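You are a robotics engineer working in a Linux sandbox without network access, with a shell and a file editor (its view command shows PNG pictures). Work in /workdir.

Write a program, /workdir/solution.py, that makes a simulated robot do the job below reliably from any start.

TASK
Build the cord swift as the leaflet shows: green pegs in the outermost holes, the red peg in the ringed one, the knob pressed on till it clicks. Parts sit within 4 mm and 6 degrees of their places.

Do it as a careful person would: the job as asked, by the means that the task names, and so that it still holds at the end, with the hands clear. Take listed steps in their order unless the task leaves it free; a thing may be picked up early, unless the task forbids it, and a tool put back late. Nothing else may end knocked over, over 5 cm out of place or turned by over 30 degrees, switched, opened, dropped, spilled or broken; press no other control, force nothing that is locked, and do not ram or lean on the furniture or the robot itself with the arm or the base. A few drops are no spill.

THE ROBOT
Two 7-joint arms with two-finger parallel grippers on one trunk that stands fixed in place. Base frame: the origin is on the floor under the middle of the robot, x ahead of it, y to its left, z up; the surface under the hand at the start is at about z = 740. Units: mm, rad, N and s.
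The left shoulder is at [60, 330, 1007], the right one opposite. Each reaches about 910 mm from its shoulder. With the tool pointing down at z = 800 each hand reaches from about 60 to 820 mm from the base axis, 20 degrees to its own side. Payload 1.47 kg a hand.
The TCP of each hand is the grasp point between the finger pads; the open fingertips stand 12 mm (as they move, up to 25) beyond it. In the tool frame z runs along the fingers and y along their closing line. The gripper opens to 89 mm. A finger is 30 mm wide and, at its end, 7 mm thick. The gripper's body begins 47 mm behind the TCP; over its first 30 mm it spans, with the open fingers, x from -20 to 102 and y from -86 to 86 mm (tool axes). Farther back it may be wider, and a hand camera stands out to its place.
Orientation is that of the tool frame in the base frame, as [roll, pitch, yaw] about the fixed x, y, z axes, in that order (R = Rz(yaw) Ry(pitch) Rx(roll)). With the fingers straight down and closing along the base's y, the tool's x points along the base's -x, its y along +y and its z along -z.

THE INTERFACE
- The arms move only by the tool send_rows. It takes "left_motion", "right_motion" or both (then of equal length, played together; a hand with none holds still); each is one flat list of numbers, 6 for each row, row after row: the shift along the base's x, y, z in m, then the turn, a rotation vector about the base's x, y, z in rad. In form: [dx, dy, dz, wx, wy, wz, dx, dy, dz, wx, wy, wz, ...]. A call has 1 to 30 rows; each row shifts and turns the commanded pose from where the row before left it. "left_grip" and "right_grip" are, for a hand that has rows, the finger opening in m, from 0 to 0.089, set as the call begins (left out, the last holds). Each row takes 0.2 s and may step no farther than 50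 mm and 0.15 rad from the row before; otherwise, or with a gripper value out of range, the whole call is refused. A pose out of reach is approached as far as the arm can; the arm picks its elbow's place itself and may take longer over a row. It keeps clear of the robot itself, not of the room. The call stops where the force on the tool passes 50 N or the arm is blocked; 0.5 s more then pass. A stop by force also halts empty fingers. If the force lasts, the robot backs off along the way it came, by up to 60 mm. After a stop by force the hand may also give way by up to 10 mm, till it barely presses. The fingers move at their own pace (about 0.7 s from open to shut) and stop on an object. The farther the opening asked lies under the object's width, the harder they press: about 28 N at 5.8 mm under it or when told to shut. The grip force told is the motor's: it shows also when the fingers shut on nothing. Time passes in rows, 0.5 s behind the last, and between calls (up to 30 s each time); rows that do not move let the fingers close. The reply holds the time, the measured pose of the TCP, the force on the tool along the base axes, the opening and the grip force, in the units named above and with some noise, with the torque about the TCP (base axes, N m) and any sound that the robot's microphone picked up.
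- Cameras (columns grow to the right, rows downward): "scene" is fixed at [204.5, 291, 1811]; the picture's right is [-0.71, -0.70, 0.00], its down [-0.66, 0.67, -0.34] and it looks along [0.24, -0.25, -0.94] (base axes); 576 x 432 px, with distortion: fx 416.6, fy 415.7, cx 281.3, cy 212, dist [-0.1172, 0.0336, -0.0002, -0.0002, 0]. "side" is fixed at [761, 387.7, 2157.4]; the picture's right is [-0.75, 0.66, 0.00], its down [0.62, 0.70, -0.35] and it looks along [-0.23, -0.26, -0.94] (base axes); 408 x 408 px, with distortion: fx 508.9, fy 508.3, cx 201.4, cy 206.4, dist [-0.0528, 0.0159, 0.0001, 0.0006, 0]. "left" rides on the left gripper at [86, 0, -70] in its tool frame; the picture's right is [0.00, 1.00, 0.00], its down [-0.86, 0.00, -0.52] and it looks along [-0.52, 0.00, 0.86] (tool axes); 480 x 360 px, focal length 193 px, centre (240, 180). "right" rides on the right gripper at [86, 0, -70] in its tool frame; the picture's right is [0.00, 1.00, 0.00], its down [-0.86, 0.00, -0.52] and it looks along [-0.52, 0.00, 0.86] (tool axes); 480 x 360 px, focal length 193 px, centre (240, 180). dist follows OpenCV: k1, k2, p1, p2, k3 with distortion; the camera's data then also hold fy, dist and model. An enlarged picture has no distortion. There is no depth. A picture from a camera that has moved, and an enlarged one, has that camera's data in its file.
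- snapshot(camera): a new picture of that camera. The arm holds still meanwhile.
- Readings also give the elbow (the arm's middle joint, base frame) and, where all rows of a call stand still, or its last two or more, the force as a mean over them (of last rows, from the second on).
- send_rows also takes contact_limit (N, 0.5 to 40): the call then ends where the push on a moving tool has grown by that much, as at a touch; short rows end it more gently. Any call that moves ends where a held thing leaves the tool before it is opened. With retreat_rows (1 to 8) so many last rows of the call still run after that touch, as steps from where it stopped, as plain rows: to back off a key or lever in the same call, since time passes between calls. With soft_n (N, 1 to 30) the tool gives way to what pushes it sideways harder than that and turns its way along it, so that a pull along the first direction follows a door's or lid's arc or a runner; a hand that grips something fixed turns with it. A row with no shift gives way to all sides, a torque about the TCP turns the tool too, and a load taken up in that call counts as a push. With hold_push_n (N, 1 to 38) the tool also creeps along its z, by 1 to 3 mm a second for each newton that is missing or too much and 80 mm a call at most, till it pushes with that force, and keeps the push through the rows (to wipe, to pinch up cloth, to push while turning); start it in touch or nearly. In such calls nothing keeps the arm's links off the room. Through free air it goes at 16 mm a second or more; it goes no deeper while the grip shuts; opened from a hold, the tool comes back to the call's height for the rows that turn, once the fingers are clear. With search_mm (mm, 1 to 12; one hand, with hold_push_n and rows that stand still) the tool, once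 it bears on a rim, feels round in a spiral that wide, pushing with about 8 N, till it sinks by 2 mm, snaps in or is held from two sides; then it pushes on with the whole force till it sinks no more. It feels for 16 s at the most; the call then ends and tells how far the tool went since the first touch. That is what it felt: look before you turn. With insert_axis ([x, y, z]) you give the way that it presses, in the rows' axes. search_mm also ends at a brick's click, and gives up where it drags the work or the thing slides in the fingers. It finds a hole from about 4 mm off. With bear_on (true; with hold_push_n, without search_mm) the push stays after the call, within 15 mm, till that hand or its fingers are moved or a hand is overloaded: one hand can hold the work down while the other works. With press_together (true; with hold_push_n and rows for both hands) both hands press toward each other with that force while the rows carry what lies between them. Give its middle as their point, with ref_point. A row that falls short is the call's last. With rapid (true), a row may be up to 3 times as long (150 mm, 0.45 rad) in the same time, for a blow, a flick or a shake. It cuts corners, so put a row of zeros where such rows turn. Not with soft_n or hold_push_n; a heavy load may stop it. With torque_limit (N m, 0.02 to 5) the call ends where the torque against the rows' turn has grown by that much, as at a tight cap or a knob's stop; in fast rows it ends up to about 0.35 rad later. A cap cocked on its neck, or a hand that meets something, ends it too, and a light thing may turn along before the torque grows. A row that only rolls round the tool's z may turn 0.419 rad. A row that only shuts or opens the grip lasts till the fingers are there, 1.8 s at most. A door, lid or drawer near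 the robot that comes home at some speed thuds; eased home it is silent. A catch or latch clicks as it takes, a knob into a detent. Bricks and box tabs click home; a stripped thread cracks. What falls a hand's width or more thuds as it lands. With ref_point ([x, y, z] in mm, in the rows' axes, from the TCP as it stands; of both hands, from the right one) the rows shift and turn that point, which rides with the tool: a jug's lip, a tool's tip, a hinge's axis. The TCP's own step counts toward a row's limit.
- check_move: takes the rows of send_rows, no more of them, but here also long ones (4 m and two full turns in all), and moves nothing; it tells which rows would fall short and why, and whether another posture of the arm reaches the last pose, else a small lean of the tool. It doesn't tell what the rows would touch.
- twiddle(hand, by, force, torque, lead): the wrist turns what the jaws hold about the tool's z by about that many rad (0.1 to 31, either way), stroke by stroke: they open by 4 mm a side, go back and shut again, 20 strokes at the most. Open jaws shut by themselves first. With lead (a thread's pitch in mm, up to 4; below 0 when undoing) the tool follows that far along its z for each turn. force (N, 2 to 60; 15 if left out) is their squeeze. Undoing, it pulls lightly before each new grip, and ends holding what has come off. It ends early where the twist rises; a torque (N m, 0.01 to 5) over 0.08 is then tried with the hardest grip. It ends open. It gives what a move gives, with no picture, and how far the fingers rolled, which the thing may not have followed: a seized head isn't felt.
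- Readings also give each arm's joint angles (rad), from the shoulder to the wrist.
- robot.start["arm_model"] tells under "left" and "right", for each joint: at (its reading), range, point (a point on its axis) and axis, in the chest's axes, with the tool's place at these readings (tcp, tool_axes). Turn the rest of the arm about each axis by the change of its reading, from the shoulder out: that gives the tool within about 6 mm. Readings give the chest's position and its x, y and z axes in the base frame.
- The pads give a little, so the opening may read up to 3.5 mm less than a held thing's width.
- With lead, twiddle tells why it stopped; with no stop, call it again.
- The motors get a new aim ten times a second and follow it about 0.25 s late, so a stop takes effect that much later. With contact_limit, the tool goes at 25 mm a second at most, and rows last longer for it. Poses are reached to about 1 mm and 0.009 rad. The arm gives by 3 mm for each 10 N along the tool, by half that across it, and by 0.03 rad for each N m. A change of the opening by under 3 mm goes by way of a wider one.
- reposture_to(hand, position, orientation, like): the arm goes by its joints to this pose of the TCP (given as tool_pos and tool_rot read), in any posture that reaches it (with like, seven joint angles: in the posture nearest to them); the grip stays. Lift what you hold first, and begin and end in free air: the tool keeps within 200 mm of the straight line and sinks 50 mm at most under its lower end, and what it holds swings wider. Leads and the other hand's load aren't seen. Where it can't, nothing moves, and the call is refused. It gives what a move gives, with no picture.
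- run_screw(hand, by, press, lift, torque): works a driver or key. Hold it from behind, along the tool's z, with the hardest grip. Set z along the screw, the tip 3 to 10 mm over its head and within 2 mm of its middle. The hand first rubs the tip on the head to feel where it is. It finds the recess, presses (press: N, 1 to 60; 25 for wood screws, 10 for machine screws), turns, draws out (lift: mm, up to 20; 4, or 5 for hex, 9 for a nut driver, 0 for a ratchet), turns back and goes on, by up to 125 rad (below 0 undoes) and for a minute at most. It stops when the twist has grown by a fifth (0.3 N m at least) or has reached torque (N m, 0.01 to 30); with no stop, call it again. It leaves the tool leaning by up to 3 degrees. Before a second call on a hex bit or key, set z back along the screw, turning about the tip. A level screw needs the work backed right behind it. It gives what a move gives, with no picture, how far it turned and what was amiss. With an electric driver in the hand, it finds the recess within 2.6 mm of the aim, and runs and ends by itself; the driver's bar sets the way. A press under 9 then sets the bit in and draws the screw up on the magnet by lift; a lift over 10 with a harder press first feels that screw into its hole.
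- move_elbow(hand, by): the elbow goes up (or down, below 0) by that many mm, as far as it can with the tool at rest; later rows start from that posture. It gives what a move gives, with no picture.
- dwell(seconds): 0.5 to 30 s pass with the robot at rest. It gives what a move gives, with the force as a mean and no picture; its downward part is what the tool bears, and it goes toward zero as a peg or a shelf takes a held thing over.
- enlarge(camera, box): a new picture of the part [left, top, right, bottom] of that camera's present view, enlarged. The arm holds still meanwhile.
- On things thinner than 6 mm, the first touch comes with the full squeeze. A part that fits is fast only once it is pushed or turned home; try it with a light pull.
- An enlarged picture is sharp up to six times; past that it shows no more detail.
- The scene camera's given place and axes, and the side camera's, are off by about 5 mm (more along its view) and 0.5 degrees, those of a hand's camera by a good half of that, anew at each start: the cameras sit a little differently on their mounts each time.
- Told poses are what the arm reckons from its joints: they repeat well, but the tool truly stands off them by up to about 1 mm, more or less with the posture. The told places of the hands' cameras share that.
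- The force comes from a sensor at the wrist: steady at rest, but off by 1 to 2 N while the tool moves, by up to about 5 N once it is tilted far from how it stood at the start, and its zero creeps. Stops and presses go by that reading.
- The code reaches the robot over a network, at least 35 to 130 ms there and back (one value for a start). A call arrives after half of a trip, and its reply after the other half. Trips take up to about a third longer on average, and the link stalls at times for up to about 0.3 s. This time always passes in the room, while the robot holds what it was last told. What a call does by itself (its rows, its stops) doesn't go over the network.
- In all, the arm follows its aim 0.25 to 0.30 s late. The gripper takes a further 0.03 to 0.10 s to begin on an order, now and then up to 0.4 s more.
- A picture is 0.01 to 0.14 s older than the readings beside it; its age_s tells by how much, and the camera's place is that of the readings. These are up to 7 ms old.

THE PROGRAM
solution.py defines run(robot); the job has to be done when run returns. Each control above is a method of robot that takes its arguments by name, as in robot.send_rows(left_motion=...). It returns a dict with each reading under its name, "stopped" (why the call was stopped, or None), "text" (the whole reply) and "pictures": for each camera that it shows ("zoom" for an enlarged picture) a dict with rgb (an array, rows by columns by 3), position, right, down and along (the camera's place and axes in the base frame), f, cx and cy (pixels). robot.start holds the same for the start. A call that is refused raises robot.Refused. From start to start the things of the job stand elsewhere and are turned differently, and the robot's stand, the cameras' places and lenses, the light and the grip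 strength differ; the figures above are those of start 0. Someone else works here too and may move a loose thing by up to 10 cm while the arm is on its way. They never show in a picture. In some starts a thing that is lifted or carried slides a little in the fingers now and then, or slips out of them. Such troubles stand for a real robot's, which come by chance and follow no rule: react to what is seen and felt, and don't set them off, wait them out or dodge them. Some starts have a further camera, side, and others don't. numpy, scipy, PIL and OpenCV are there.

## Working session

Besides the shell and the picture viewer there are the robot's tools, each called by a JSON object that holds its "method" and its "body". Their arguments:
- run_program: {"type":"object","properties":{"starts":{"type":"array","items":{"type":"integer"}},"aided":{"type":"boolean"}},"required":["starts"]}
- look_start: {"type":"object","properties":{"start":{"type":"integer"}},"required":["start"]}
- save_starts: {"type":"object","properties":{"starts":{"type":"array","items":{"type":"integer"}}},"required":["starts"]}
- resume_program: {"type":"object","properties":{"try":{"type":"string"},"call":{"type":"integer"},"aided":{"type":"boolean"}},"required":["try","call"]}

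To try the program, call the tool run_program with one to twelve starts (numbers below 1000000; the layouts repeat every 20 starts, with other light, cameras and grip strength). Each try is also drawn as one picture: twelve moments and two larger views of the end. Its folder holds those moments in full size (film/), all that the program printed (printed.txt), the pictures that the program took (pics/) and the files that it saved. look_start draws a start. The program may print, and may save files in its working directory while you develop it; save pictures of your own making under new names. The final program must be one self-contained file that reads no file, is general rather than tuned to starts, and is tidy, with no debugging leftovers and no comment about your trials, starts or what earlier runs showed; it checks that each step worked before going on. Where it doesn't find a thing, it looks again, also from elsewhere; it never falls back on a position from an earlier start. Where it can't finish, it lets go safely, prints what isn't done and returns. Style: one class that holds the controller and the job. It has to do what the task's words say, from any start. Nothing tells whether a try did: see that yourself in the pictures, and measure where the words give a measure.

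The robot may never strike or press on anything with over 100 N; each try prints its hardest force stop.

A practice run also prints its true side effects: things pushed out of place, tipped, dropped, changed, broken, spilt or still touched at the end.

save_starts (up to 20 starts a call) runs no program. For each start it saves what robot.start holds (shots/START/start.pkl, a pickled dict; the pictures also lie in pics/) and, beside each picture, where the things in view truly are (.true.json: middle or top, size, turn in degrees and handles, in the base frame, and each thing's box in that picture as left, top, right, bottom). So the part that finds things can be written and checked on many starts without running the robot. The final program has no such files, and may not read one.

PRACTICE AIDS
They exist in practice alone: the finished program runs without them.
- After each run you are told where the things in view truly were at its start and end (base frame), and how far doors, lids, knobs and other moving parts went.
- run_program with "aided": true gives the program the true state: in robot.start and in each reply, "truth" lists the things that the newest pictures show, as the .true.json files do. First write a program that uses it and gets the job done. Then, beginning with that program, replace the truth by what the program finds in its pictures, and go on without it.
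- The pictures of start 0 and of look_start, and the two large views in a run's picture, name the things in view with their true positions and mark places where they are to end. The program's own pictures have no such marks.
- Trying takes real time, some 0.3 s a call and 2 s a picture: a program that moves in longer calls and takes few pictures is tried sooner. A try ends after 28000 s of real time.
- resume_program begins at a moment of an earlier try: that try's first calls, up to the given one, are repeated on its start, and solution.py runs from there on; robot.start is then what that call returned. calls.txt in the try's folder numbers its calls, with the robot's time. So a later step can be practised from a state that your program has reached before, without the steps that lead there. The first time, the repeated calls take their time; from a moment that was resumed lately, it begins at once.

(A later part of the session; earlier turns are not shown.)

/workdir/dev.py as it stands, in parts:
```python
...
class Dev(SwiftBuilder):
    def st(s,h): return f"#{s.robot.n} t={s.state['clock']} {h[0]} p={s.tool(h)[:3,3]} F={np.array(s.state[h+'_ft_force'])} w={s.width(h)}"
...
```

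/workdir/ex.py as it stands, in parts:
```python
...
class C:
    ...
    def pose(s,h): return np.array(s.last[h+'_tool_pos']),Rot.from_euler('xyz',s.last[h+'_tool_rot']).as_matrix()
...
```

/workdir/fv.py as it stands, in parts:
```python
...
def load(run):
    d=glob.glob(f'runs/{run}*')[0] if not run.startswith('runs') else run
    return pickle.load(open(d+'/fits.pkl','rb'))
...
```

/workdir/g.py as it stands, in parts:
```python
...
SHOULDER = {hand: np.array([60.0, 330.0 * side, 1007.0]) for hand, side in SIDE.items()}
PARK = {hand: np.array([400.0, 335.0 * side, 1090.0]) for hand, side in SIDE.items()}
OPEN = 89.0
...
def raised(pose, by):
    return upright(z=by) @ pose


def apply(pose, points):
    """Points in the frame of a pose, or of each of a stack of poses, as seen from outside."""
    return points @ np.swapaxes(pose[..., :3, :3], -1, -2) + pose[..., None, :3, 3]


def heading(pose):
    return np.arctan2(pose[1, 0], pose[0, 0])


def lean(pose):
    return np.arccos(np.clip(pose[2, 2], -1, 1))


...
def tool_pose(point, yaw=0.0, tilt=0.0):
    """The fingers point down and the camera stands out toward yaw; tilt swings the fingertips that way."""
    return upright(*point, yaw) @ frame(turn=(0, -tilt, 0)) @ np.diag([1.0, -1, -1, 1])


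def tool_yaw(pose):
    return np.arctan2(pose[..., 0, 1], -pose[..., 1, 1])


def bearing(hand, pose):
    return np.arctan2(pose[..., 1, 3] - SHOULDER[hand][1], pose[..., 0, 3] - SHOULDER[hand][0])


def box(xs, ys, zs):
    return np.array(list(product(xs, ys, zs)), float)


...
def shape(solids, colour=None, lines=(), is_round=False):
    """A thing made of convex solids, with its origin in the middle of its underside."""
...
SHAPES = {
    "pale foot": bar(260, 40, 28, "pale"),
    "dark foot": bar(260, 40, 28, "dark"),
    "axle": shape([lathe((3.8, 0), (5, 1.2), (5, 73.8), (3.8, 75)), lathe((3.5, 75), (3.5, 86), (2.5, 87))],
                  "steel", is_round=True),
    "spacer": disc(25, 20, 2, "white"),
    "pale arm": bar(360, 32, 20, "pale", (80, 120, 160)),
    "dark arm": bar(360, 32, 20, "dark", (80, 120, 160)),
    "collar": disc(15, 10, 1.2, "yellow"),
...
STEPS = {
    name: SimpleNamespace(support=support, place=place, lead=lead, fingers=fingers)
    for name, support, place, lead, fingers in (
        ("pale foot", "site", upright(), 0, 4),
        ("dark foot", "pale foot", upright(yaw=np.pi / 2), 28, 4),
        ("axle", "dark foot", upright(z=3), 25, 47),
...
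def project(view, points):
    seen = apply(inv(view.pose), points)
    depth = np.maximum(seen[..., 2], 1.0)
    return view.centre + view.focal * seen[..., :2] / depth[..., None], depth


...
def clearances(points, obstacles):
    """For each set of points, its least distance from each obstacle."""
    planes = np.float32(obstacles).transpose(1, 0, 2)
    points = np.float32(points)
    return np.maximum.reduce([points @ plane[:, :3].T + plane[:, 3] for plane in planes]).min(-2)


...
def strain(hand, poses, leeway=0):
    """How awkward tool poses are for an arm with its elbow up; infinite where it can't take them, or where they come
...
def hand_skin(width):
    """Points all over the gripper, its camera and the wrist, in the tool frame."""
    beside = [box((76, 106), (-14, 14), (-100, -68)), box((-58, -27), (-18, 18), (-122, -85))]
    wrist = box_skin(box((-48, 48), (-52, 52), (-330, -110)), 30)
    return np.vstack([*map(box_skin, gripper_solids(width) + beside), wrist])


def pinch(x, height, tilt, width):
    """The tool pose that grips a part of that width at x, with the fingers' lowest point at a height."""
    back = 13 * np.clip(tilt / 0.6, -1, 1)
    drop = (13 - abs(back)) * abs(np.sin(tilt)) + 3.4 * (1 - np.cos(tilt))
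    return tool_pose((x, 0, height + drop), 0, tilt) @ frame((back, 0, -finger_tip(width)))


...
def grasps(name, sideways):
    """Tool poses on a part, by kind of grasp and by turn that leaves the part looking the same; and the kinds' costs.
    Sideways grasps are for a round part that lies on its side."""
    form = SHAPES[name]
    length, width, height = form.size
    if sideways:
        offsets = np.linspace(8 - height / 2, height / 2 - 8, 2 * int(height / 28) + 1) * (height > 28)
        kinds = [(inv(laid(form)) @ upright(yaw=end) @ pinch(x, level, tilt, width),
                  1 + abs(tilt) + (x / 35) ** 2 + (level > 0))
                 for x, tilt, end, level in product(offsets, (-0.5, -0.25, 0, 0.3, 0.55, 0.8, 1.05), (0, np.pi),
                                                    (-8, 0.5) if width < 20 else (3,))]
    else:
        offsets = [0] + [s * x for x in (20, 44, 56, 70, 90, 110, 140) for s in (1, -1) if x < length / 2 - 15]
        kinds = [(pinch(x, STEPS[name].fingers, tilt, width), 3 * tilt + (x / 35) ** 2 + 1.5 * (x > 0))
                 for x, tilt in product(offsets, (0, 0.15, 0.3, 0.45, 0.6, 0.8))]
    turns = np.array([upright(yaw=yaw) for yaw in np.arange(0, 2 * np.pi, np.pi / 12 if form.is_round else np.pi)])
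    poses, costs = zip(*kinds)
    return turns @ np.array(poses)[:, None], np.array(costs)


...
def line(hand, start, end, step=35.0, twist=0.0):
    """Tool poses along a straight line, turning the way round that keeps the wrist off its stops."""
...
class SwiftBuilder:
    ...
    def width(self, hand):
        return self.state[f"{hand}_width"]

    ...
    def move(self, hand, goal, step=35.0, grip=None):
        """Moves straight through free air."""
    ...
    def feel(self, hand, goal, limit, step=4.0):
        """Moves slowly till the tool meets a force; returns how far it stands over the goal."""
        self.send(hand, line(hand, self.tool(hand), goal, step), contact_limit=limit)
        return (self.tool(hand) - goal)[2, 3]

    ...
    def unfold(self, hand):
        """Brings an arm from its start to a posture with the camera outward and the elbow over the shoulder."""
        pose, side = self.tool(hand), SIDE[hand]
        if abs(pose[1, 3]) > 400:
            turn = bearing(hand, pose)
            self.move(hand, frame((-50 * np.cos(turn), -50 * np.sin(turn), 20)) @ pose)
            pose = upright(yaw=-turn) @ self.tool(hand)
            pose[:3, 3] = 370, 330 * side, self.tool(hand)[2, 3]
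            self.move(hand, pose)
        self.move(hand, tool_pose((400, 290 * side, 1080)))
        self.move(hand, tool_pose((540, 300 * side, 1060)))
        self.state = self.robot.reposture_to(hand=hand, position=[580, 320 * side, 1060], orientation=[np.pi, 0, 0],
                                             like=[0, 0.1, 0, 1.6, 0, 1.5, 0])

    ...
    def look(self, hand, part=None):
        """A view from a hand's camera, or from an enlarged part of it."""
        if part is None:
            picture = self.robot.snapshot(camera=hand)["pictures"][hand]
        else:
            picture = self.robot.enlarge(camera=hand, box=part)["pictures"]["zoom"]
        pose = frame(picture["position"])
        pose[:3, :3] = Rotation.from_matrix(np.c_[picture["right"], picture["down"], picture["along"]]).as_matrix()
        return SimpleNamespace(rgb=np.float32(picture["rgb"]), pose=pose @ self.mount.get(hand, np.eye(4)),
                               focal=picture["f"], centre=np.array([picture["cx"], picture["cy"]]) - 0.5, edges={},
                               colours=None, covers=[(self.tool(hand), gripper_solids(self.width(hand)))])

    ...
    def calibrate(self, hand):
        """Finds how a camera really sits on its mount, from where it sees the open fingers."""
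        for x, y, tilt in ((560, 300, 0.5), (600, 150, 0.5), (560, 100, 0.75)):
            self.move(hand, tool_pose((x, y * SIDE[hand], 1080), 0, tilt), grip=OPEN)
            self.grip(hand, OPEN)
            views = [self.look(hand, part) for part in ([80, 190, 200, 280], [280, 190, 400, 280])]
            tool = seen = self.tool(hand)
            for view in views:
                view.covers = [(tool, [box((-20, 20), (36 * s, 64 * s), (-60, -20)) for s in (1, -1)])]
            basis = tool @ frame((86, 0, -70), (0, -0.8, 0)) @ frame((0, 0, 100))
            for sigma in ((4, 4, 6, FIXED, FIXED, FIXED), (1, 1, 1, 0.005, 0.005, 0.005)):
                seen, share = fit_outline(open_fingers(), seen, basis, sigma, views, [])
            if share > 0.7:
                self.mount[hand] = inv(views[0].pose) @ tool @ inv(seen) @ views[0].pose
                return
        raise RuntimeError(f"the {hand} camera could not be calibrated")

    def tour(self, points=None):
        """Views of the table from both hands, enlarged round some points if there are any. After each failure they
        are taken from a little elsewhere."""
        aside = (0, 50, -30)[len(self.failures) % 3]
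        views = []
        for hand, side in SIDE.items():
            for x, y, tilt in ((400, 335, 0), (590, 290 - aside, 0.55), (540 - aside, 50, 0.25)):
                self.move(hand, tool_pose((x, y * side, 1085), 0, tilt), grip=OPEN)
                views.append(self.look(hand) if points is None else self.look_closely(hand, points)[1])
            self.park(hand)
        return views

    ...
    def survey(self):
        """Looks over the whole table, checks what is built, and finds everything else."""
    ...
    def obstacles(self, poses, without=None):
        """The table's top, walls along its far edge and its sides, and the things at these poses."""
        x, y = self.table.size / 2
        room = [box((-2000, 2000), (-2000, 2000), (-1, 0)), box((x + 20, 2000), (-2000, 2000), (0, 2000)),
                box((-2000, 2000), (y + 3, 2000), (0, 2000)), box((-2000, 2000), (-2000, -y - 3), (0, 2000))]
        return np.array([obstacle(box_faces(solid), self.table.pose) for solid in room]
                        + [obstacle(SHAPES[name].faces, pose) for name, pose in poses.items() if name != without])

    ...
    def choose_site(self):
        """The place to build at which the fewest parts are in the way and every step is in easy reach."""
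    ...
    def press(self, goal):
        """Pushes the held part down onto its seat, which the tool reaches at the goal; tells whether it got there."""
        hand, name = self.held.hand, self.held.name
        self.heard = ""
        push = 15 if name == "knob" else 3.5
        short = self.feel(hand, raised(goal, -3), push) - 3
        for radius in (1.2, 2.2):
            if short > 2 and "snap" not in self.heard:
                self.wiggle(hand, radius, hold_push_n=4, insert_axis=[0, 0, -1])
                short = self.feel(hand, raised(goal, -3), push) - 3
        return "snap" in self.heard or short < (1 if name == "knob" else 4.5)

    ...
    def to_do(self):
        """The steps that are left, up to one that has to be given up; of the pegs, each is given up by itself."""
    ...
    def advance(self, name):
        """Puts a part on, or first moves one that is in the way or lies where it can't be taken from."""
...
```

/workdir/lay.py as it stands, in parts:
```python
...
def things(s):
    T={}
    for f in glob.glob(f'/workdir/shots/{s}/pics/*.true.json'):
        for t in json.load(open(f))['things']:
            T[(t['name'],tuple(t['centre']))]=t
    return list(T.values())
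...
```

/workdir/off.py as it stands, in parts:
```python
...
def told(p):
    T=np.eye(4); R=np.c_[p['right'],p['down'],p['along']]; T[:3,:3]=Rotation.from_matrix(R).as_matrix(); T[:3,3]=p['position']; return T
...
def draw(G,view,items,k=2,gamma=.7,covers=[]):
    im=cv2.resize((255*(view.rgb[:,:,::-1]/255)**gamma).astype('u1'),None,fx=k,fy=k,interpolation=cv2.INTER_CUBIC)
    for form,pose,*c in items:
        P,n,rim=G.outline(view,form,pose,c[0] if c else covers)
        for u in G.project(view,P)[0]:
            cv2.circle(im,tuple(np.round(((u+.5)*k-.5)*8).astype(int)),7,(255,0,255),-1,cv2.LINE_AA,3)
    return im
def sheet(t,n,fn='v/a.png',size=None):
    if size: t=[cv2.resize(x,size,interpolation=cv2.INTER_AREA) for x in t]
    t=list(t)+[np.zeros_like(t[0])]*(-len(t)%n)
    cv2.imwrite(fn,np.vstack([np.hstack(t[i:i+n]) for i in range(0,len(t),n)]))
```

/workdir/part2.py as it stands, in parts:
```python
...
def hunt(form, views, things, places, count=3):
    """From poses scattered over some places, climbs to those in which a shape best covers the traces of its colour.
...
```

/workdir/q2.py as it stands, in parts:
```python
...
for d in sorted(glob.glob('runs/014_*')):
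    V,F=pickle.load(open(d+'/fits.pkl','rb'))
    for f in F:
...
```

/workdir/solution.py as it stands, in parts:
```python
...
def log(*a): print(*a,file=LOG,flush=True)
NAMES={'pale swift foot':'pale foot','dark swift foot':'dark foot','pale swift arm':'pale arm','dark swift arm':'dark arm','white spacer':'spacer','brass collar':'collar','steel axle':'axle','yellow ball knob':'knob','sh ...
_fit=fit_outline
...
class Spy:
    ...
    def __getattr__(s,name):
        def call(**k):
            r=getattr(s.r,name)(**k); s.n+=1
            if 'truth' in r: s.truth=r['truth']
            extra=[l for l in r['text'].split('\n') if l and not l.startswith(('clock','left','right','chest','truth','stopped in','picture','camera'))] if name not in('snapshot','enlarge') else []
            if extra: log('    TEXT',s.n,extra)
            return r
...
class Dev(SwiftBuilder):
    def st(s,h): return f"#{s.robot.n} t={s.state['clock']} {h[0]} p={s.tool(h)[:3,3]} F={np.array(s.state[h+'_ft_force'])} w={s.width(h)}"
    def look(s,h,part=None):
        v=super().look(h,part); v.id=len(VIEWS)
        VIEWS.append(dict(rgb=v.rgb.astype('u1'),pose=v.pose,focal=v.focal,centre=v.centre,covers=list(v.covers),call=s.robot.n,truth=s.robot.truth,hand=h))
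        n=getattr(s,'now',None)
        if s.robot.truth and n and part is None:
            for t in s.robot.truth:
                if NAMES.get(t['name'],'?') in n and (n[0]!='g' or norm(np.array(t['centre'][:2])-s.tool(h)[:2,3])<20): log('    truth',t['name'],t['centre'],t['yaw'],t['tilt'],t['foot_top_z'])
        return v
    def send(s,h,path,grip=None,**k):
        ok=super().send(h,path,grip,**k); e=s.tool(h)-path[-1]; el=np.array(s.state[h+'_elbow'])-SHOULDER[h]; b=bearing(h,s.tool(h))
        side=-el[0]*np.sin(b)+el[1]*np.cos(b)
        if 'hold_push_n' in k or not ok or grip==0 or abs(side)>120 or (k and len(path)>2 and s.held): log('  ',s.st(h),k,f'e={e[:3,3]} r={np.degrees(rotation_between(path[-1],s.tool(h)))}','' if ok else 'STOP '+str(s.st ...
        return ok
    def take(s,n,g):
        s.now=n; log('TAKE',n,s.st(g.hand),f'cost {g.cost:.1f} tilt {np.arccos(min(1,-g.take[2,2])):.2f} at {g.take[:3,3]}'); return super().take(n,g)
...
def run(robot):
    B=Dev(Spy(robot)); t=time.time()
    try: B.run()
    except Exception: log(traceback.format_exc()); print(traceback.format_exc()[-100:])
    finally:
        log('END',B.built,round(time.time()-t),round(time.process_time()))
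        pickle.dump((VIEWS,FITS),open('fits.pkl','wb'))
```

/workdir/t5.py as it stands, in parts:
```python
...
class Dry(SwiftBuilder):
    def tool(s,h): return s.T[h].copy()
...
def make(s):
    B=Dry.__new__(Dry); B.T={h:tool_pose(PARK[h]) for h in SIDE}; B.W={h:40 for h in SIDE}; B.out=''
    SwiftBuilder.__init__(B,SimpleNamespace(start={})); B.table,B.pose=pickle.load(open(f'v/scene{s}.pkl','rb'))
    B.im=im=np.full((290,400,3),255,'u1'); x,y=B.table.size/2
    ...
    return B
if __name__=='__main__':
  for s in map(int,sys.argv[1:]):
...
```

```bash
cd /workdir
export OMP_NUM_THREADS=1; (timeout 550 python t5.py 0 1 2 3 4 5 6 7 8 9 > v/o1.txt 2>&1 &  timeout 550 python t5.py 10 11 12 13 14 15 16 17 18 19 > v/o2.txt 2>&1; wait); cat v/o1.txt v/o2.txt | cut -c1-260
```

```text
0 9 11  MOVE pfo:l4 dfo:l8 aax:r1 ssp:r6 par:l6 dar:r7 cco:r9 kkn:r7 g1:r0 g2:r1/t.15 g3:r2/t.30 g4:r0 rpe:r1
1 7 13  MOVE dar:r7 MOVE pfo:r5/t.15 MOVE kkn:l5 dfo:l8 aax:r1 ssp:l7/t.15 par:l6 dar:r9/t.15 cco:r9 kkn:l6 g1:r1/t.15 g2:r0 g3:r3/t.45 g4:r0 rpe:r2/t.15
2 8 12  MOVE cco:r5 MOVE kkn:l5 MOVE pfo:l4 dfo:l9 aax:r1 ssp:l6 par:l6 dar:l9/t.45 cco:r8 kkn:l6 g1:r1/t.15 g2:r0 g3:r3/t.45 g4:r0 rpe:r1/t.15
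3 7 11  MOVE pfo:l4 MOVE ssp:l4 dfo:l6 aax:r2/t.15 ssp:l6 par:l6 dar:r11 cco:l11/t.45 kkn:r6 g1:l3/t.45 g2:r0 g3:r1/t.15 g4:r0 rpe:r1
4 8 14  MOVE dar:l5 MOVE pfo:l4 dfo:l8 aax:r1 ssp:r6 par:l6 dar:l7 cco:l9 kkn:r6 g1:r0 g2:r0 g3:r1/t.15 g4:r0 rpe:r1
5 8 10  MOVE pfo:l4 dfo:l8 aax:r1 ssp:l6 par:l6 dar:r7 cco:r9 kkn:l6 g1:r2/t.15 g2:r0 g3:r2/t.30 g4:r0 rpe:r1
6 6 11  MOVE dar:r9 MOVE cco:l5 MOVE kkn:l7/t.15 MOVE pfo:l5 dfo:l7 FAIL there is no free place for the axle
7 7 10  MOVE ssp:r5 MOVE pfo:r4 dfo:l7 aax:r2 ssp:r7 par:l7 dar:r7 cco:l9 kkn:r5 g1:r0 g2:r1/t.15 g3:r0 g4:r0 rpe:r1
8 9 11  MOVE pfo:r5/t.15 dfo:l7 aax:r1 ssp:l6 par:l6 dar:r18 cco:l8 kkn:r10/t.45 g1:r1/t.15 g2:r0 g3:r4/t.45 g4:r0 rpe:r1/t.15
9 7 11  MOVE pfo:r4 MOVE cco:l5 dfo:l7 aax:r1 ssp:l6 par:l6 dar:r7 cco:l8 kkn:r6 g1:r1/t.15 g2:r0 g3:r1 g4:r0 rpe:r1
10 9 11  MOVE pfo:l5 dfo:l8 aax:r1 ssp:l7 par:l7 dar:l7 cco:l8 kkn:r8 g1:r1/t.15 g2:r0 g3:r0 g4:r1/t.15 rpe:r1
11 7 11  MOVE cco:r5 MOVE ssp:r4 MOVE pfo:l4 dfo:l7 aax:r1 ssp:r6 par:l6 dar:r7 cco:r9 kkn:r7/t.15 g1:r4/t.45 g2:r0 g3:r0 g4:r1/t.15 rpe:r1
12 8 11  MOVE cco:l5 MOVE pfo:r4 dfo:l7 aax:r4/t.30 ssp:r6 par:l5 dar:l5 cco:l8 kkn:l7/t.30 g1:l4/t.45 g2:r0 g3:r1/t.30 g4:r1/t.15 rpe:r1
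13 9 12  MOVE kkn:r6 MOVE pfo:l6 dfo:l8 aax:r4/t.30 ssp:l6 par:l6 dar:l6 cco:l8 kkn:r6 g1:r3/t.30 g2:r0 g3:r0 g4:r1/t.30 rpe:r1
14 9 12  MOVE ssp:l4 MOVE pfo:r4 dfo:l8 aax:r2 ssp:l6 par:l6 dar:l6 cco:l9 kkn:r8 g1:r2/t.15 g2:r0 g3:r0 g4:r1/t.15 rpe:r1
15 8 11  MOVE kkn:r5 MOVE pfo:r4 dfo:l8 aax:r1 ssp:l6 par:l7 dar:r10 cco:l8 kkn:r6 g1:r0 g2:r2/t.45 g3:r1 g4:r0/t.15 rpe:r1
16 6 9  MOVE pfo:r4 dfo:r7 aax:r3/t.15 ssp:l7 par:l6 MOVE cco:r5 dar:r7 cco:r8 kkn:r7 g1:r0 g2:r1/t.15 g3:r1/t.15 g4:r0 rpe:r1
17 7 9  MOVE pfo:l4 dfo:l13/t.60 aax:r7/t.30 ssp:l7 par:l6 dar:r8 cco:r9 kkn:r6 g1:r3/t.45 g2:r0 g3:r2/t.30 g4:r1/t.30 rpe:r1/t.15
18 8 11  MOVE dar:l5 MOVE pfo:l4 dfo:l7 aax:r1 FAIL there is no clear way for the right hand
19 8 14  MOVE dar:r5 MOVE pfo:r12 dfo:r8 aax:r1 ssp:r6 par:l6 dar:r6 cco:r8 kkn:l5 g1:r0 g2:r0 g3:r0 g4:r0 rpe:r1
```

```bash
cd /workdir && cat > q3.py <<'E'
from t5 import *
np.set_printoptions(precision=2,suppress=True,linewidth=200)
B=make(6); p=B.pose['axle']; print(p[:3,3],B.table.pose[:3,3],np.degrees(heading(B.table.pose)),B.table.size,norm((p[:3,3]-SHOULDER['right'])[:2]),B.pose['block'][:3,3],heading(B.pose['block']))
poses,costs=grasps('axle',False); T=p@poses; ob=B.obstacles(B.pose,'axle'); names=['table','far','left','right']+[n for n in B.pose if n!='axle']
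for k in range(len(T)):
    a,b=strain('right',T[k]),strain('right',raised(T[k],90))
    for j in np.flatnonzero(np.isfinite(a)):
        g=clearances(apply(T[k,j],hand_skin(23))+(0,0,3),ob); print(k,j*15,round(a[j],1),round(b[j],1),{names[i]:round(float(g[i])) for i in np.flatnonzero(g<8)})
B=make(18)
try:
    B.choose_site()
    while B.to_do(): B.advance(B.to_do()[0])
except RuntimeError as e:
    h,goal=B.aim; print(B.held,B.tool(h)[:3,3],goal[:3,3],tool_yaw(goal),tool_yaw(B.tool(h)))
    path=np.array(line(h,B.tool(h),raised(goal,50),25)); print(strain(h,path,1)); print(strain(h,np.array([goal,raised(goal,50),raised(goal,100)]),1))
E
python q3.py | cut -c1-250; python - <<'E'
import cv2,numpy as np
cv2.imwrite('/workdir/v/a.png',np.hstack([cv2.imread(f'/workdir/v/p{s}.png') for s in (6,18,8)]))
E
```

```text
[ 838.37 -235.25  748.  ] [708.  99. 740.] 0.0 [ 558. 1056.] 784.1154830574136 [ 719.95 -215.84  740.  ] -0.16245825788701074
2 15 2.6 inf {'green peg 4': 5}
3 0 0.6 0.9 {'green peg 4': -1}
3 15 0.5 0.6 {'green peg 4': -1}
3 30 0.5 0.9 {'green peg 4': 0}
3 45 1.2 1.7 {'green peg 4': -1}
3 60 2.8 inf {'green peg 4': -4}
3 345 1.4 2.0 {'green peg 4': -1}
4 0 1.2 0.4 {'green peg 3': 6, 'green peg 4': -1}
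4 15 1.9 0.7 {'green peg 3': 6, 'green peg 4': -1}
4 30 1.4 0.5 {'green peg 4': -2}
4 45 0.6 0.4 {'green peg 4': -5}
4 60 1.4 1.7 {'right': -14, 'green peg 4': -3}
4 330 1.7 2.1 {'green peg 4': -2}
4 345 0.6 0.5 {'green peg 3': 6, 'green peg 4': -1}
5 45 1.4 0.9 {'right': -8, 'green peg 3': 5, 'green peg 4': -6}
5 60 0.8 0.7 {'right': -52, 'green peg 3': 7, 'green peg 4': -3}
5 75 2.9 3.1 {'right': -79, 'green peg 4': -5}
5 330 0.9 0.9 {'green peg 3': -1, 'green peg 4': -5}
5 345 1.1 0.7 {'green peg 3': 0, 'green peg 4': -6}
None [ 400. -335. 1090.] [ 663.27 -251.91  900.  ] -0.30380021233839866 0.0
[0.   0.   0.   0.01 0.01 0.01 0.02 0.02 0.02 0.03 0.03 0.04 0.05]
[0.05 0.05 0.05]
```

View /workdir/v/a.png

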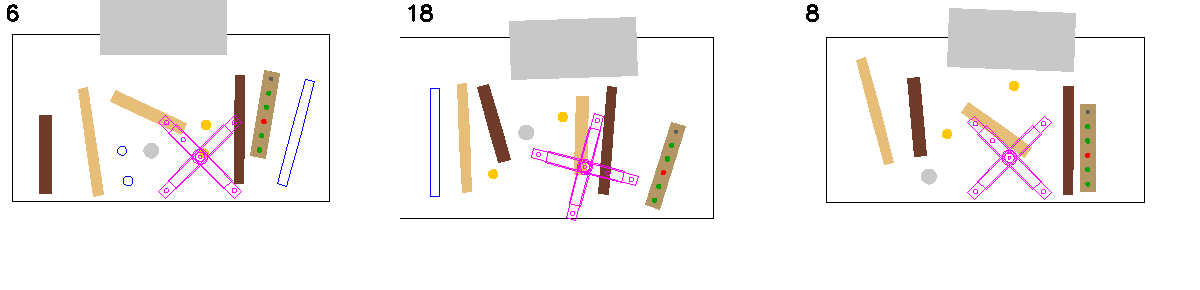

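```bash
cd /workdir && python - <<'E'
import pickle,numpy as np,cv2,g as G,off
from g import *
T=[]
for s in range(20):
    t,p=pickle.load(open(f'v/scene{s}.pkl','rb')); c=apply(t.pose,box(*[(-a/2,a/2) for a in t.size],(0,)))
    print(s,c[:,0].min().round(),c[:,0].max().round(),c[:,1].min().round(),c[:,1].max().round(),round(np.degrees(heading(t.pose))),end=' | ')
for s in (18,6):
    V=off.survey(G,s); v=[v for v in V if v.pose[1,3]<-250][0]; T.append(v.rgb[:,:,::-1].astype('u1'))
    T.append(cv2.resize(cv2.imread(f'shots/{s}/pics/000_scene.png'),(480,360)))
off.sheet(T,2)
E
```

```text
0 223.0 930.0 -482.0 579.0 0 | 1 426.0 975.0 -480.0 576.0 0 | 2 426.0 969.0 -429.0 627.0 0 | 3 426.0 969.0 -477.0 579.0 0 | 4 276.0 972.0 -477.0 576.0 0 | 5 276.0 978.0 -579.0 480.0 0 | 6 429.0 987.0 -429.0 627.0 0 | 7 327.0 981.0 -576.0 480.0 0 | 8 426.0 978.0 -480.0 579.0 0 | 9 327.0 984.0 -528.0 528.0 0 | 10 228.0 930.0 -429.0 627.0 0 | 11 378.0 978.0 -477.0 579.0 0 | 12 371.0 981.0 -434.0 632.0 1 | 13 324.0 978.0 -432.0 627.0 0 | 14 274.0 971.0 -431.0 631.0 0 | 15 279.0 975.0 -483.0 576.0 0 | 16 318.0 985.0 -581.0 485.0 0 | 17 378.0 972.0 -480.0 579.0 0 | 18 375.0 978.0 -378.0 675.0 0 | 19 225.0 930.0 -480.0 576.0 0 | 
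```

View /workdir/v/a.png

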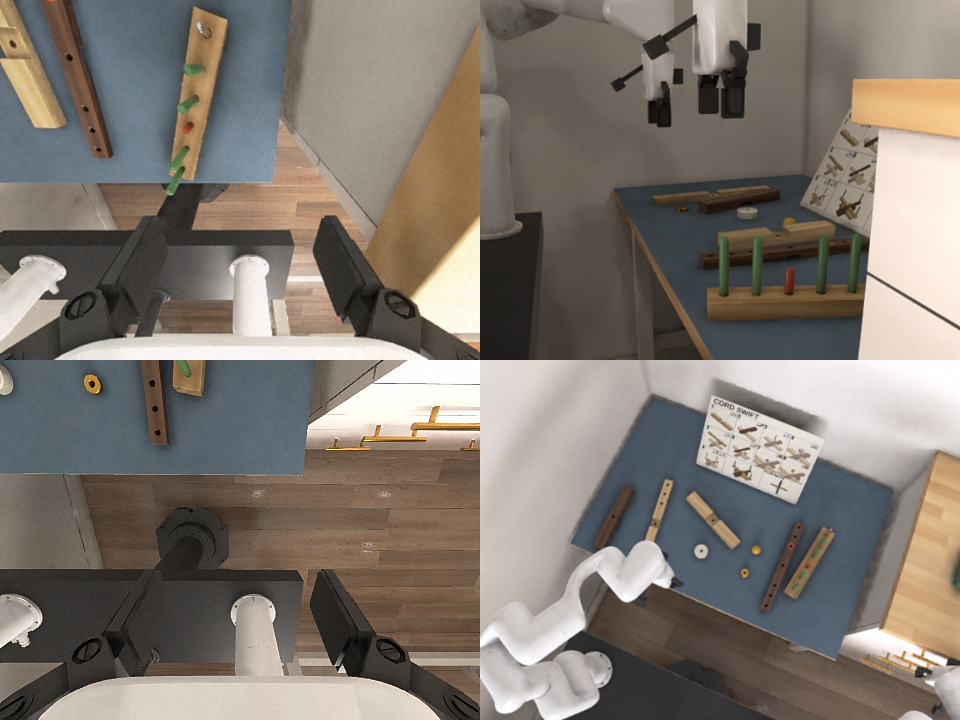

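```bash
cd /workdir && python - <<'E'
import pickle,numpy as np,cv2,g as G,off,json
from g import *
np.set_printoptions(precision=1,suppress=True)
def ray(pose,f,c,u): return pose[:3,3],pose[:3,:3]@np.r_[(np.array(u)-c)/f,1]
V=off.survey(G,18); v=[v for v in V if v.pose[1,3]<-250][0]; print(v.tool[:3,3],v.pose[:3,3])
for u in ((478,32),(366,250),(284,120),(348,212)):
    o,d=ray(v.pose,v.focal,v.centre,u); print(u,[o+d*(z-o[2])/d[2] for z in (0,900,1075)])
p=pickle.load(open('shots/18/start.pkl','rb'))['pictures']['scene']; P=off.told(p); k=p['rgb'].shape[1]/480
for u in ((855-480,80),(958-480,80),(853-480,122),(865-480,320)):
    o,d=ray(P,p['f'],np.array([p['cx'],p['cy']]),np.array(u)*k); print(u,[o+d*(y-o[1])/d[1] for y in (-400,-500,-600)])
p=pickle.load(open('shots/6/start.pkl','rb'))['pictures']['scene']; P=off.told(p); k=p['rgb'].shape[1]/480
for u in ((936-480,452-360),(888-480,610-360),(893-480,490-360)):
    o,d=ray(P,p['f'],np.array([p['cx'],p['cy']]),np.array(u)*k); print(u,[o+d*(z-o[2])/d[2] for z in (740,900,1075)])
E
```

```text
[ 539.1 -300.8 1061.3] [ 624.1 -300.5 1131.8]
(478, 32) [array([  747.4, -1420.6,     0. ]), array([ 649.4, -529.9,  900. ]), array([ 630.3, -356.7, 1075. ])]
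(366, 250) [array([ -780.1, -1407.6,     0. ]), array([ 336.5, -527.3,  900. ]), array([ 553.6, -356.1, 1075. ])]
(284, 120) [array([ 343. , -558.2,    0. ]), array([ 566.5, -353.3,  900. ]), array([ 610. , -313.5, 1075. ])]
(348, 212) [array([ -347.2, -1125.6,     0. ]), array([ 425.2, -469.5,  900. ]), array([ 575.4, -341.9, 1075. ])]
(375, 80) [array([ 471.9, -400. , 1069.7]), array([ 396. , -500. , 1068.3]), array([ 320. , -600. , 1066.9])]
(478, 80) [array([ 591.4, -400. , 1070.2]), array([ 479.2, -500. , 1068.7]), array([ 367. , -600. , 1067.1])]
(373, 122) [array([ 472.6, -400. , 1033. ]), array([ 396.5, -500. , 1042.7]), array([ 320.3, -600. , 1052.5])]
(385, 320) [array([ 502.5, -400. ,  833. ]), array([ 417.3, -500. ,  903.4]), array([ 332. , -600. ,  973.9])]
(456, 92) [array([1322.4, -518.9,  740. ]), array([1212.7, -469.7,  900. ]), array([1092.7, -415.9, 1075. ])]
(408, 250) [array([ 654.7, -530.2,  740. ]), array([ 613.1, -479.9,  900. ]), array([ 567.5, -424.8, 1075. ])]
(413, 130) [array([1100.9, -411.2,  740. ]), array([1013.7, -373. ,  900. ]), array([ 918.5, -331.3, 1075. ])]
```

```bash
cd /workdir && python - <<'E'
import pickle,numpy as np,cv2,g as G,off,json
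from g import *
np.set_printoptions(precision=0,suppress=True)
T=[]
V=off.survey(G,18)
for v in V:
    if v.pose[1,3]<60:
        im=np.ascontiguousarray(v.rgb[:,:,::-1].astype('u1')); print(v.tool[:3,3],round(lean(v.tool@np.diag([1,-1,-1,1])),2))
        for (y,z),c in (((-528,900),(0,0,255)),((-360,1066),(255,0,255))):
            for u in project(v,box(np.arange(300,1000,25),(y,),(z,)))[0]: cv2.circle(im,tuple(np.clip(u,-999,999).round().astype(int).tolist()),2,c,-1)
        T.append(im)
T=T[:5]+[cv2.resize(cv2.imread('shots/18/pics/000_right.png'),(480,360))]
off.sheet(T,3); st=pickle.load(open('shots/18/start.pkl','rb')); print(st['right_tool_pos'],st['pictures']['scene']['position'],st['pictures']['scene']['along'])
E
```

```text
[ 560.   60. 1079.] 0.25
[ 539. -301. 1061.] 0.0
[ 559. -301. 1080.] 0.5
[ 560.  -62. 1080.] 0.25
[443.2, -134.2, 1036.5] [ 222. -730. 1065.] [ 0.  1. -0.]
```

View /workdir/v/a.png

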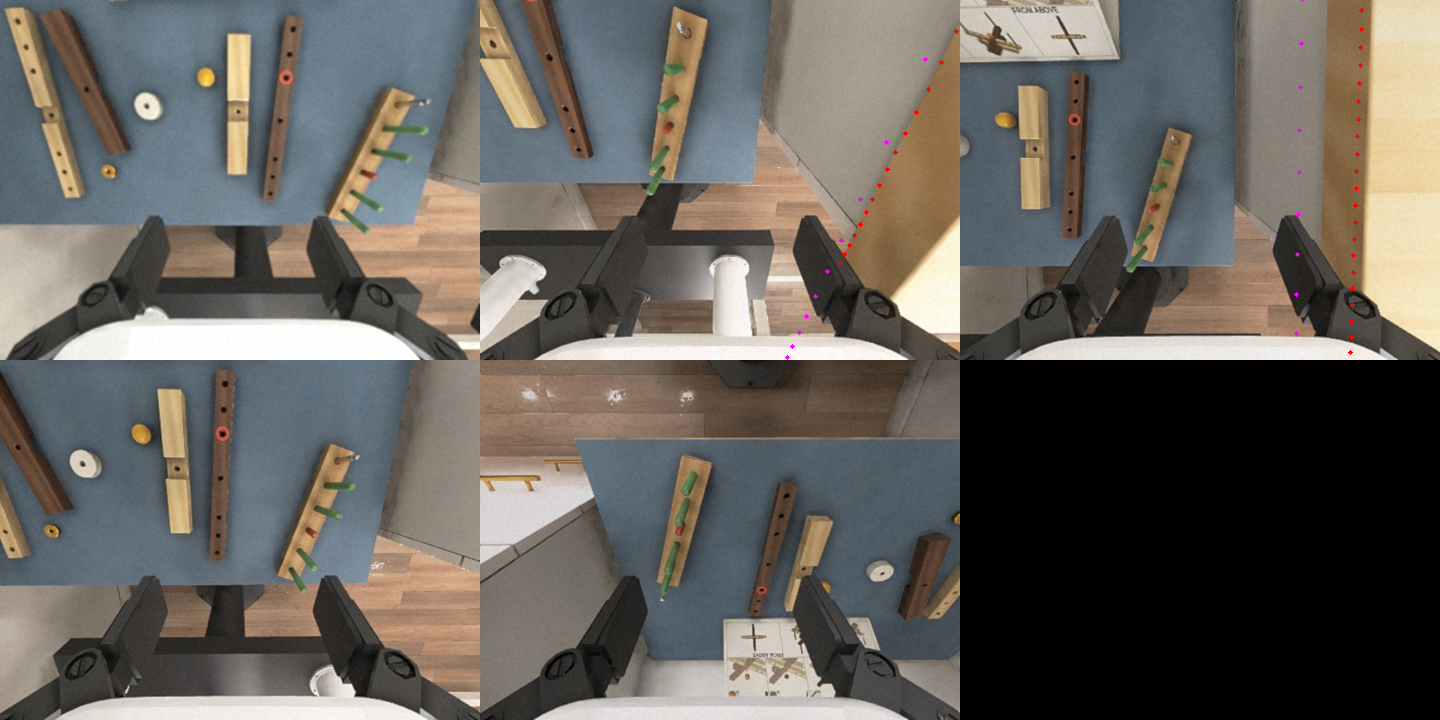

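```bash
cd /workdir && cat > ed.py <<'E'
import sys
def edit(fn,*pairs):
    s=open('/workdir/'+fn).read()
    for a,b in zip(pairs[::2],pairs[1::2]):
        assert s.count(a)==1,(s.count(a),a)
        s=s.replace(a,b)
    open('/workdir/'+fn,'w').write(s)
E
python - <<'E'
from ed import edit
edit('part1.py','[400.0, 335.0 * side, 1090.0]','[370.0, 315.0 * side, 1110.0]')
edit('part3.py','''        kinds = [(pinch(x, STEPS[name].fingers, tilt, width), 3 * tilt + (x / 35) ** 2 + 1.5 * (x > 0))
                 for x, tilt in product(offsets, (0, 0.15, 0.3, 0.45, 0.6, 0.8))]''','''        kinds = [(pinch(x, STEPS[name].fingers + up, tilt, width), 3 * tilt + (x / 35) ** 2 + 1.5 * (x > 0) + up / 4)
                 for x, tilt, up in product(offsets, (0, 0.15, 0.3, 0.45, 0.6, 0.8), (0, 12) if height > 50 else (0,))]''')
edit('part4.py','''        self.move(hand, tool_pose((400, 290 * side, 1080)))
        self.move(hand, tool_pose((540, 300 * side, 1060)))
        self.state = self.robot.reposture_to(hand=hand, position=[580, 320 * side, 1060], orientation''','''        self.move(hand, tool_pose((400, 280 * side, 1100)))
        self.move(hand, tool_pose((550, 280 * side, 1100)))
        self.state = self.robot.reposture_to(hand=hand, position=[585, 290 * side, 1100], orientation''',
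'((560, 300, 0.5), (600, 150, 0.5)','((560, 270, 0.5), (600, 150, 0.5)',
'''        aside = (0, 50, -30)[len(self.failures) % 3]''','''        aside = 45 * (len(self.failures) % 3)''',
'''((400, 335, 0), (590, 290 - aside, 0.55), (540 - aside, 50, 0.25)):
                self.move(hand, tool_pose((x, y * side, 1085), 0, tilt)''','''((410 + aside, 300, 0), (590, 285 - aside, 0.55), (540 - aside, 50, 0.25)):
                self.move(hand, tool_pose((x, y * side, 1090), 0, tilt)''',
'''"""The table's top, walls along its far edge and its sides, and the things at these poses."""''','''"""The table's top, the walls behind it and to its left, the counter to its right, and the things."""''',
'''box((-2000, 2000), (-2000, -y - 3), (0, 2000))]''','''box((-2000, 2000), (-2000, -y - 10), (0, 345))]''')
E
cat > dev.py <<'E'


# ======================= DEV =======================
import pickle, time, traceback
INJECT={}   # name -> probability
exec(open('/workdir/inject.txt').read()) if False else None
#INJECT#
np.set_printoptions(precision=2, suppress=True, linewidth=220)
LOG=open('log.txt','w'); FITS=[]; VIEWS=[]; SNAPS=[]
def log(*a): print(*a,file=LOG,flush=True)
NAMES={'pale swift foot':'pale foot','dark swift foot':'dark foot','pale swift arm':'pale arm','dark swift arm':'dark arm','white spacer':'spacer','brass collar':'collar','steel axle':'axle','yellow ball knob':'knob','short red peg':'red peg','peg block':'block','long green peg':'green'}
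_fit=fit_outline
def fit_outline(form,pose,basis,sigma,views,covers,*a,**k):
    t=time.process_time(); r=_fit(form,pose,basis,sigma,views,covers,*a,**k); Q,q=r[:2]
    name=next((n for n,f in SHAPES.items() if f is form),'other')
    D=inv(basis)@Q@inv(pose)@basis
    log(f'    fit#{len(FITS)} {name} q={q:.2f} d={D[:3,3].round(1)} r={np.degrees(Rotation.from_matrix(D[:3,:3]).as_rotvec()).round(1)} mid={(Q@form.middle)[:3,3].round(1)} yaw={np.degrees(heading(Q)):.1f} lean={np.degrees(lean(Q)):.0f}')
    FITS.append(dict(name=name,form=form if name=='other' else None,pose=pose,basis=basis,sigma=sigma,views=[(v.id,list(v.covers)) for v in views],covers=covers,out=Q,share=q))
    return r
_hunt=hunt
def hunt(form,*a,**k):
    r=_hunt(form,*a,**k); log('    hunt',[((p@form.middle)[:3,3].round().tolist(),round(np.degrees(lean(p))),round(float(s),2)) for p,s in r]); return r
class Spy:
    def __init__(s,robot): s.r=robot; s.n=0; s.start=robot.start; s.Refused=robot.Refused; s.truth=None
    def __getattr__(s,name):
        def call(**k):
            r=getattr(s.r,name)(**k); s.n+=1
            if 'truth' in r: s.truth=r['truth']
            extra=[l for l in r['text'].split('\n') if l and not l.startswith(('clock','left','right','chest','truth','stopped in','picture','camera'))] if name not in('snapshot','enlarge') else []
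            if extra: log('    TEXT',s.n,extra)
            return r
        return call
class Dev(SwiftBuilder):
    rng=None; doom=None; dropped=Counter()
    def st(s,h): return f"#{s.robot.n} t={s.state['clock']} {h[0]} p={s.tool(h)[:3,3]} F={np.array(s.state[h+'_ft_force'])} w={s.width(h)}"
    def truths(s,n,near=None):
        for t in s.robot.truth or []:
            if NAMES.get(t['name'],'?') in n and (n[0]!='g' or (t['tilt']>8 if near is None else norm(np.array(t['centre'][:2])-near)<30)): log('    truth',t['name'],t['centre'],t['yaw'],t['tilt'],t['foot_top_z'])
    def look(s,h,part=None):
        v=super().look(h,part); v.id=len(VIEWS)
        VIEWS.append(dict(jpg=cv2.imencode('.png',v.rgb.astype('u1'))[1],pose=v.pose,focal=v.focal,centre=v.centre,covers=list(v.covers),call=s.robot.n,truth=s.robot.truth,hand=h))
        n=getattr(s,'now',None)
        if n and part is None: s.truths(n,s.tool(h)[:2,3])
        return v
    def send(s,h,path,grip=None,**k):
        if s.held and s.doom is not None and 'contact_limit' not in k and len(path)>1:
            if s.doom<len(path):
                cut=int(s.doom)+1; s.doom=None; s.dropped[s.held.name]+=1; held,s.held=s.held,None; super().send(h,path[:cut])
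                log('INJECT drop',held.name,s.st(h)); super().send(h,[s.tool(h)]*2,held.opening); super().send(h,[raised(s.tool(h),2)]*2); s.held=None
                raise RuntimeError(f'the {held.name} has slipped (injected)')
            s.doom-=len(path)
        try: ok=super().send(h,path,grip,**k)
        except RuntimeError: log('  ',s.st(h),s.state['stopped']); raise
        e=s.tool(h)-path[-1]; el=np.array(s.state[h+'_elbow'])-SHOULDER[h]; b=bearing(h,s.tool(h))
        side=-el[0]*np.sin(b)+el[1]*np.cos(b)
        if 'hold_push_n' in k or not ok or grip==0 or abs(side)>150 or (k and len(path)>2 and s.held) or (s.held and len(path) in(3,10) and np.allclose(path[-1],path[0],atol=3)): log('  ',s.st(h),k or '',f'e={e[:3,3]}','' if ok else 'STOP '+str(s.state['stopped']).replace('stopped in ','').replace('the force on the tool changed by as much as','')[:(70 if 'contact_limit' not in k else 6)],f'ELBOW {side:.0f} {s.state[h+"_elbow"]}' if abs(side)>150 else '')
        return ok
    def grab(s,n,g):
        s.now=n; T=s.pose[n]@g.take
        log('TAKE',n,s.st(g.hand),f'cost {g.cost:.1f} tilt {np.arcsin(T[2,0]):.2f} yaw {tool_yaw(T):.2f} open {g.opening} at {g.take[:3,3].round()}')
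        r=super().grab(n,g)
        s.rng=s.rng or np.random.default_rng(int(abs(s.mount['left'][0,3])*1e6))
        p=INJECT.get(n.rstrip(' 1234'),0)
        s.doom=s.rng.uniform(1,22) if r and not s.dropped[n] and s.rng.random()<p else None
        return r
    def leave(s,*a,**k):
        log('LEAVE',s.held.name,f'#{s.robot.n}',a[1:]); return super().leave(*a,**k)
    def survey(s,*a,**k):
        s.now=None; log('SURVEY',f'#{s.robot.n}'); r=super().survey(*a,**k); log('  missing',[n for n in SHAPES if n not in s.pose])
        SNAPS.append(dict(tag='survey',table=s.table,pose=dict(s.pose),built=list(s.built),site=s.site,view=len(VIEWS),call=s.robot.n)); return r
    def search(s,n,views):
        log('SEARCH',n,f'#{s.robot.n} snap {len(SNAPS)}'); SNAPS.append(dict(tag=n,table=s.table,pose=dict(s.pose),built=list(s.built),site=s.site,view=len(VIEWS),views=[v.id for v in views],call=s.robot.n))
        super().search(n,views); s.truths(n)
        if n in s.pose: Q=s.pose[n]; log('  FOUND',n,(Q@SHAPES[n].middle)[:3,3],Q[:3,2],round(np.degrees(lean(Q))))
        else: log('  NOTFOUND',n)
    def advance(s,n):
        try: return super().advance(n)
        except RuntimeError as e: log('TROUBLE',repr(e),f'#{s.robot.n}'); raise
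def run(robot):
    B=Dev(Spy(robot)); t=time.time()
    try: B.run()
    except Exception: log(traceback.format_exc()); print(traceback.format_exc()[-300:])
    finally:
        log('END',len(B.built),round(time.time()-t),round(time.process_time()),B.state['clock'])
        for t in B.robot.truth or []: log('  final',t['name'],t['centre'],t['yaw'],t['tilt'],t['foot_top_z'])
        pickle.dump((VIEWS,FITS,SNAPS),open('fits.pkl','wb'))
E
sed -i '/^exec(open/d' dev.py
cat > mk.sh <<'E'
cd /workdir; cat part1.py part2.py part3.py part4.py > g.py; cat g.py dev.py | sed "s/^#INJECT#/$1/" > solution.py
E
cat > fv.py <<'E'
# view fits: python fv.py RUN idx...
import sys,pickle,glob,numpy as np,cv2
from types import SimpleNamespace
import g as G, off
def load(run):
    d=glob.glob(f'runs/{run}')[0] if not run.startswith('runs') else run
    return pickle.load(open(d+'/fits.pkl','rb'))
def view(V,i,covers=None):
    v=V[i]; return SimpleNamespace(rgb=cv2.imdecode(v['jpg'],1).astype('f4'),pose=v['pose'],focal=v['focal'],centre=v['centre'],edges={},colours=None,covers=list(v['covers'] if covers is None else covers),id=i)
if __name__=='__main__':
    V,F,S=load(sys.argv[1]); T=[]
    for k in map(int,sys.argv[2:]):
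        f=F[k]
        for i,c in f['views'][:6 if len(sys.argv)==3 else 2]:
            v=view(V,i,c); im=off.draw(G,v,[(f['form'] or G.SHAPES[f['name']],f['out'],f['covers'])],k=2)
            cv2.putText(im,f"{k} {f['name']} {f['share']:.2f}",(5,25),0,.8,(0,255,255),2); T.append(cv2.resize(im,(480,360),interpolation=cv2.INTER_AREA))
    off.sheet(T,min(len(T),4 if len(T)>6 else 2 if len(T)<5 else 3))
E
sh mk.sh; python t5.py 6 18 | cut -c1-260
```

```text
6 10 16  MOVE dar:r9 MOVE cco:l5 MOVE kkn:l7/t.15 MOVE pfo:l5 dfo:l7 aax:r7/t.45 ssp:l6 par:l6 dar:r6 cco:l8 kkn:l6 g1:r1/t.15 g2:r0 g3:r3/t.45 g4:r2/t.30 rpe:r1/t.15
18 14 19  MOVE dar:l5 MOVE pfo:l4 dfo:l7 aax:r1 ssp:l6 par:l6 dar:l6 cco:l9 kkn:l6/t.15 g1:r2/t.30 g2:r0 g3:r0 g4:r2/t.45 rpe:r1
```

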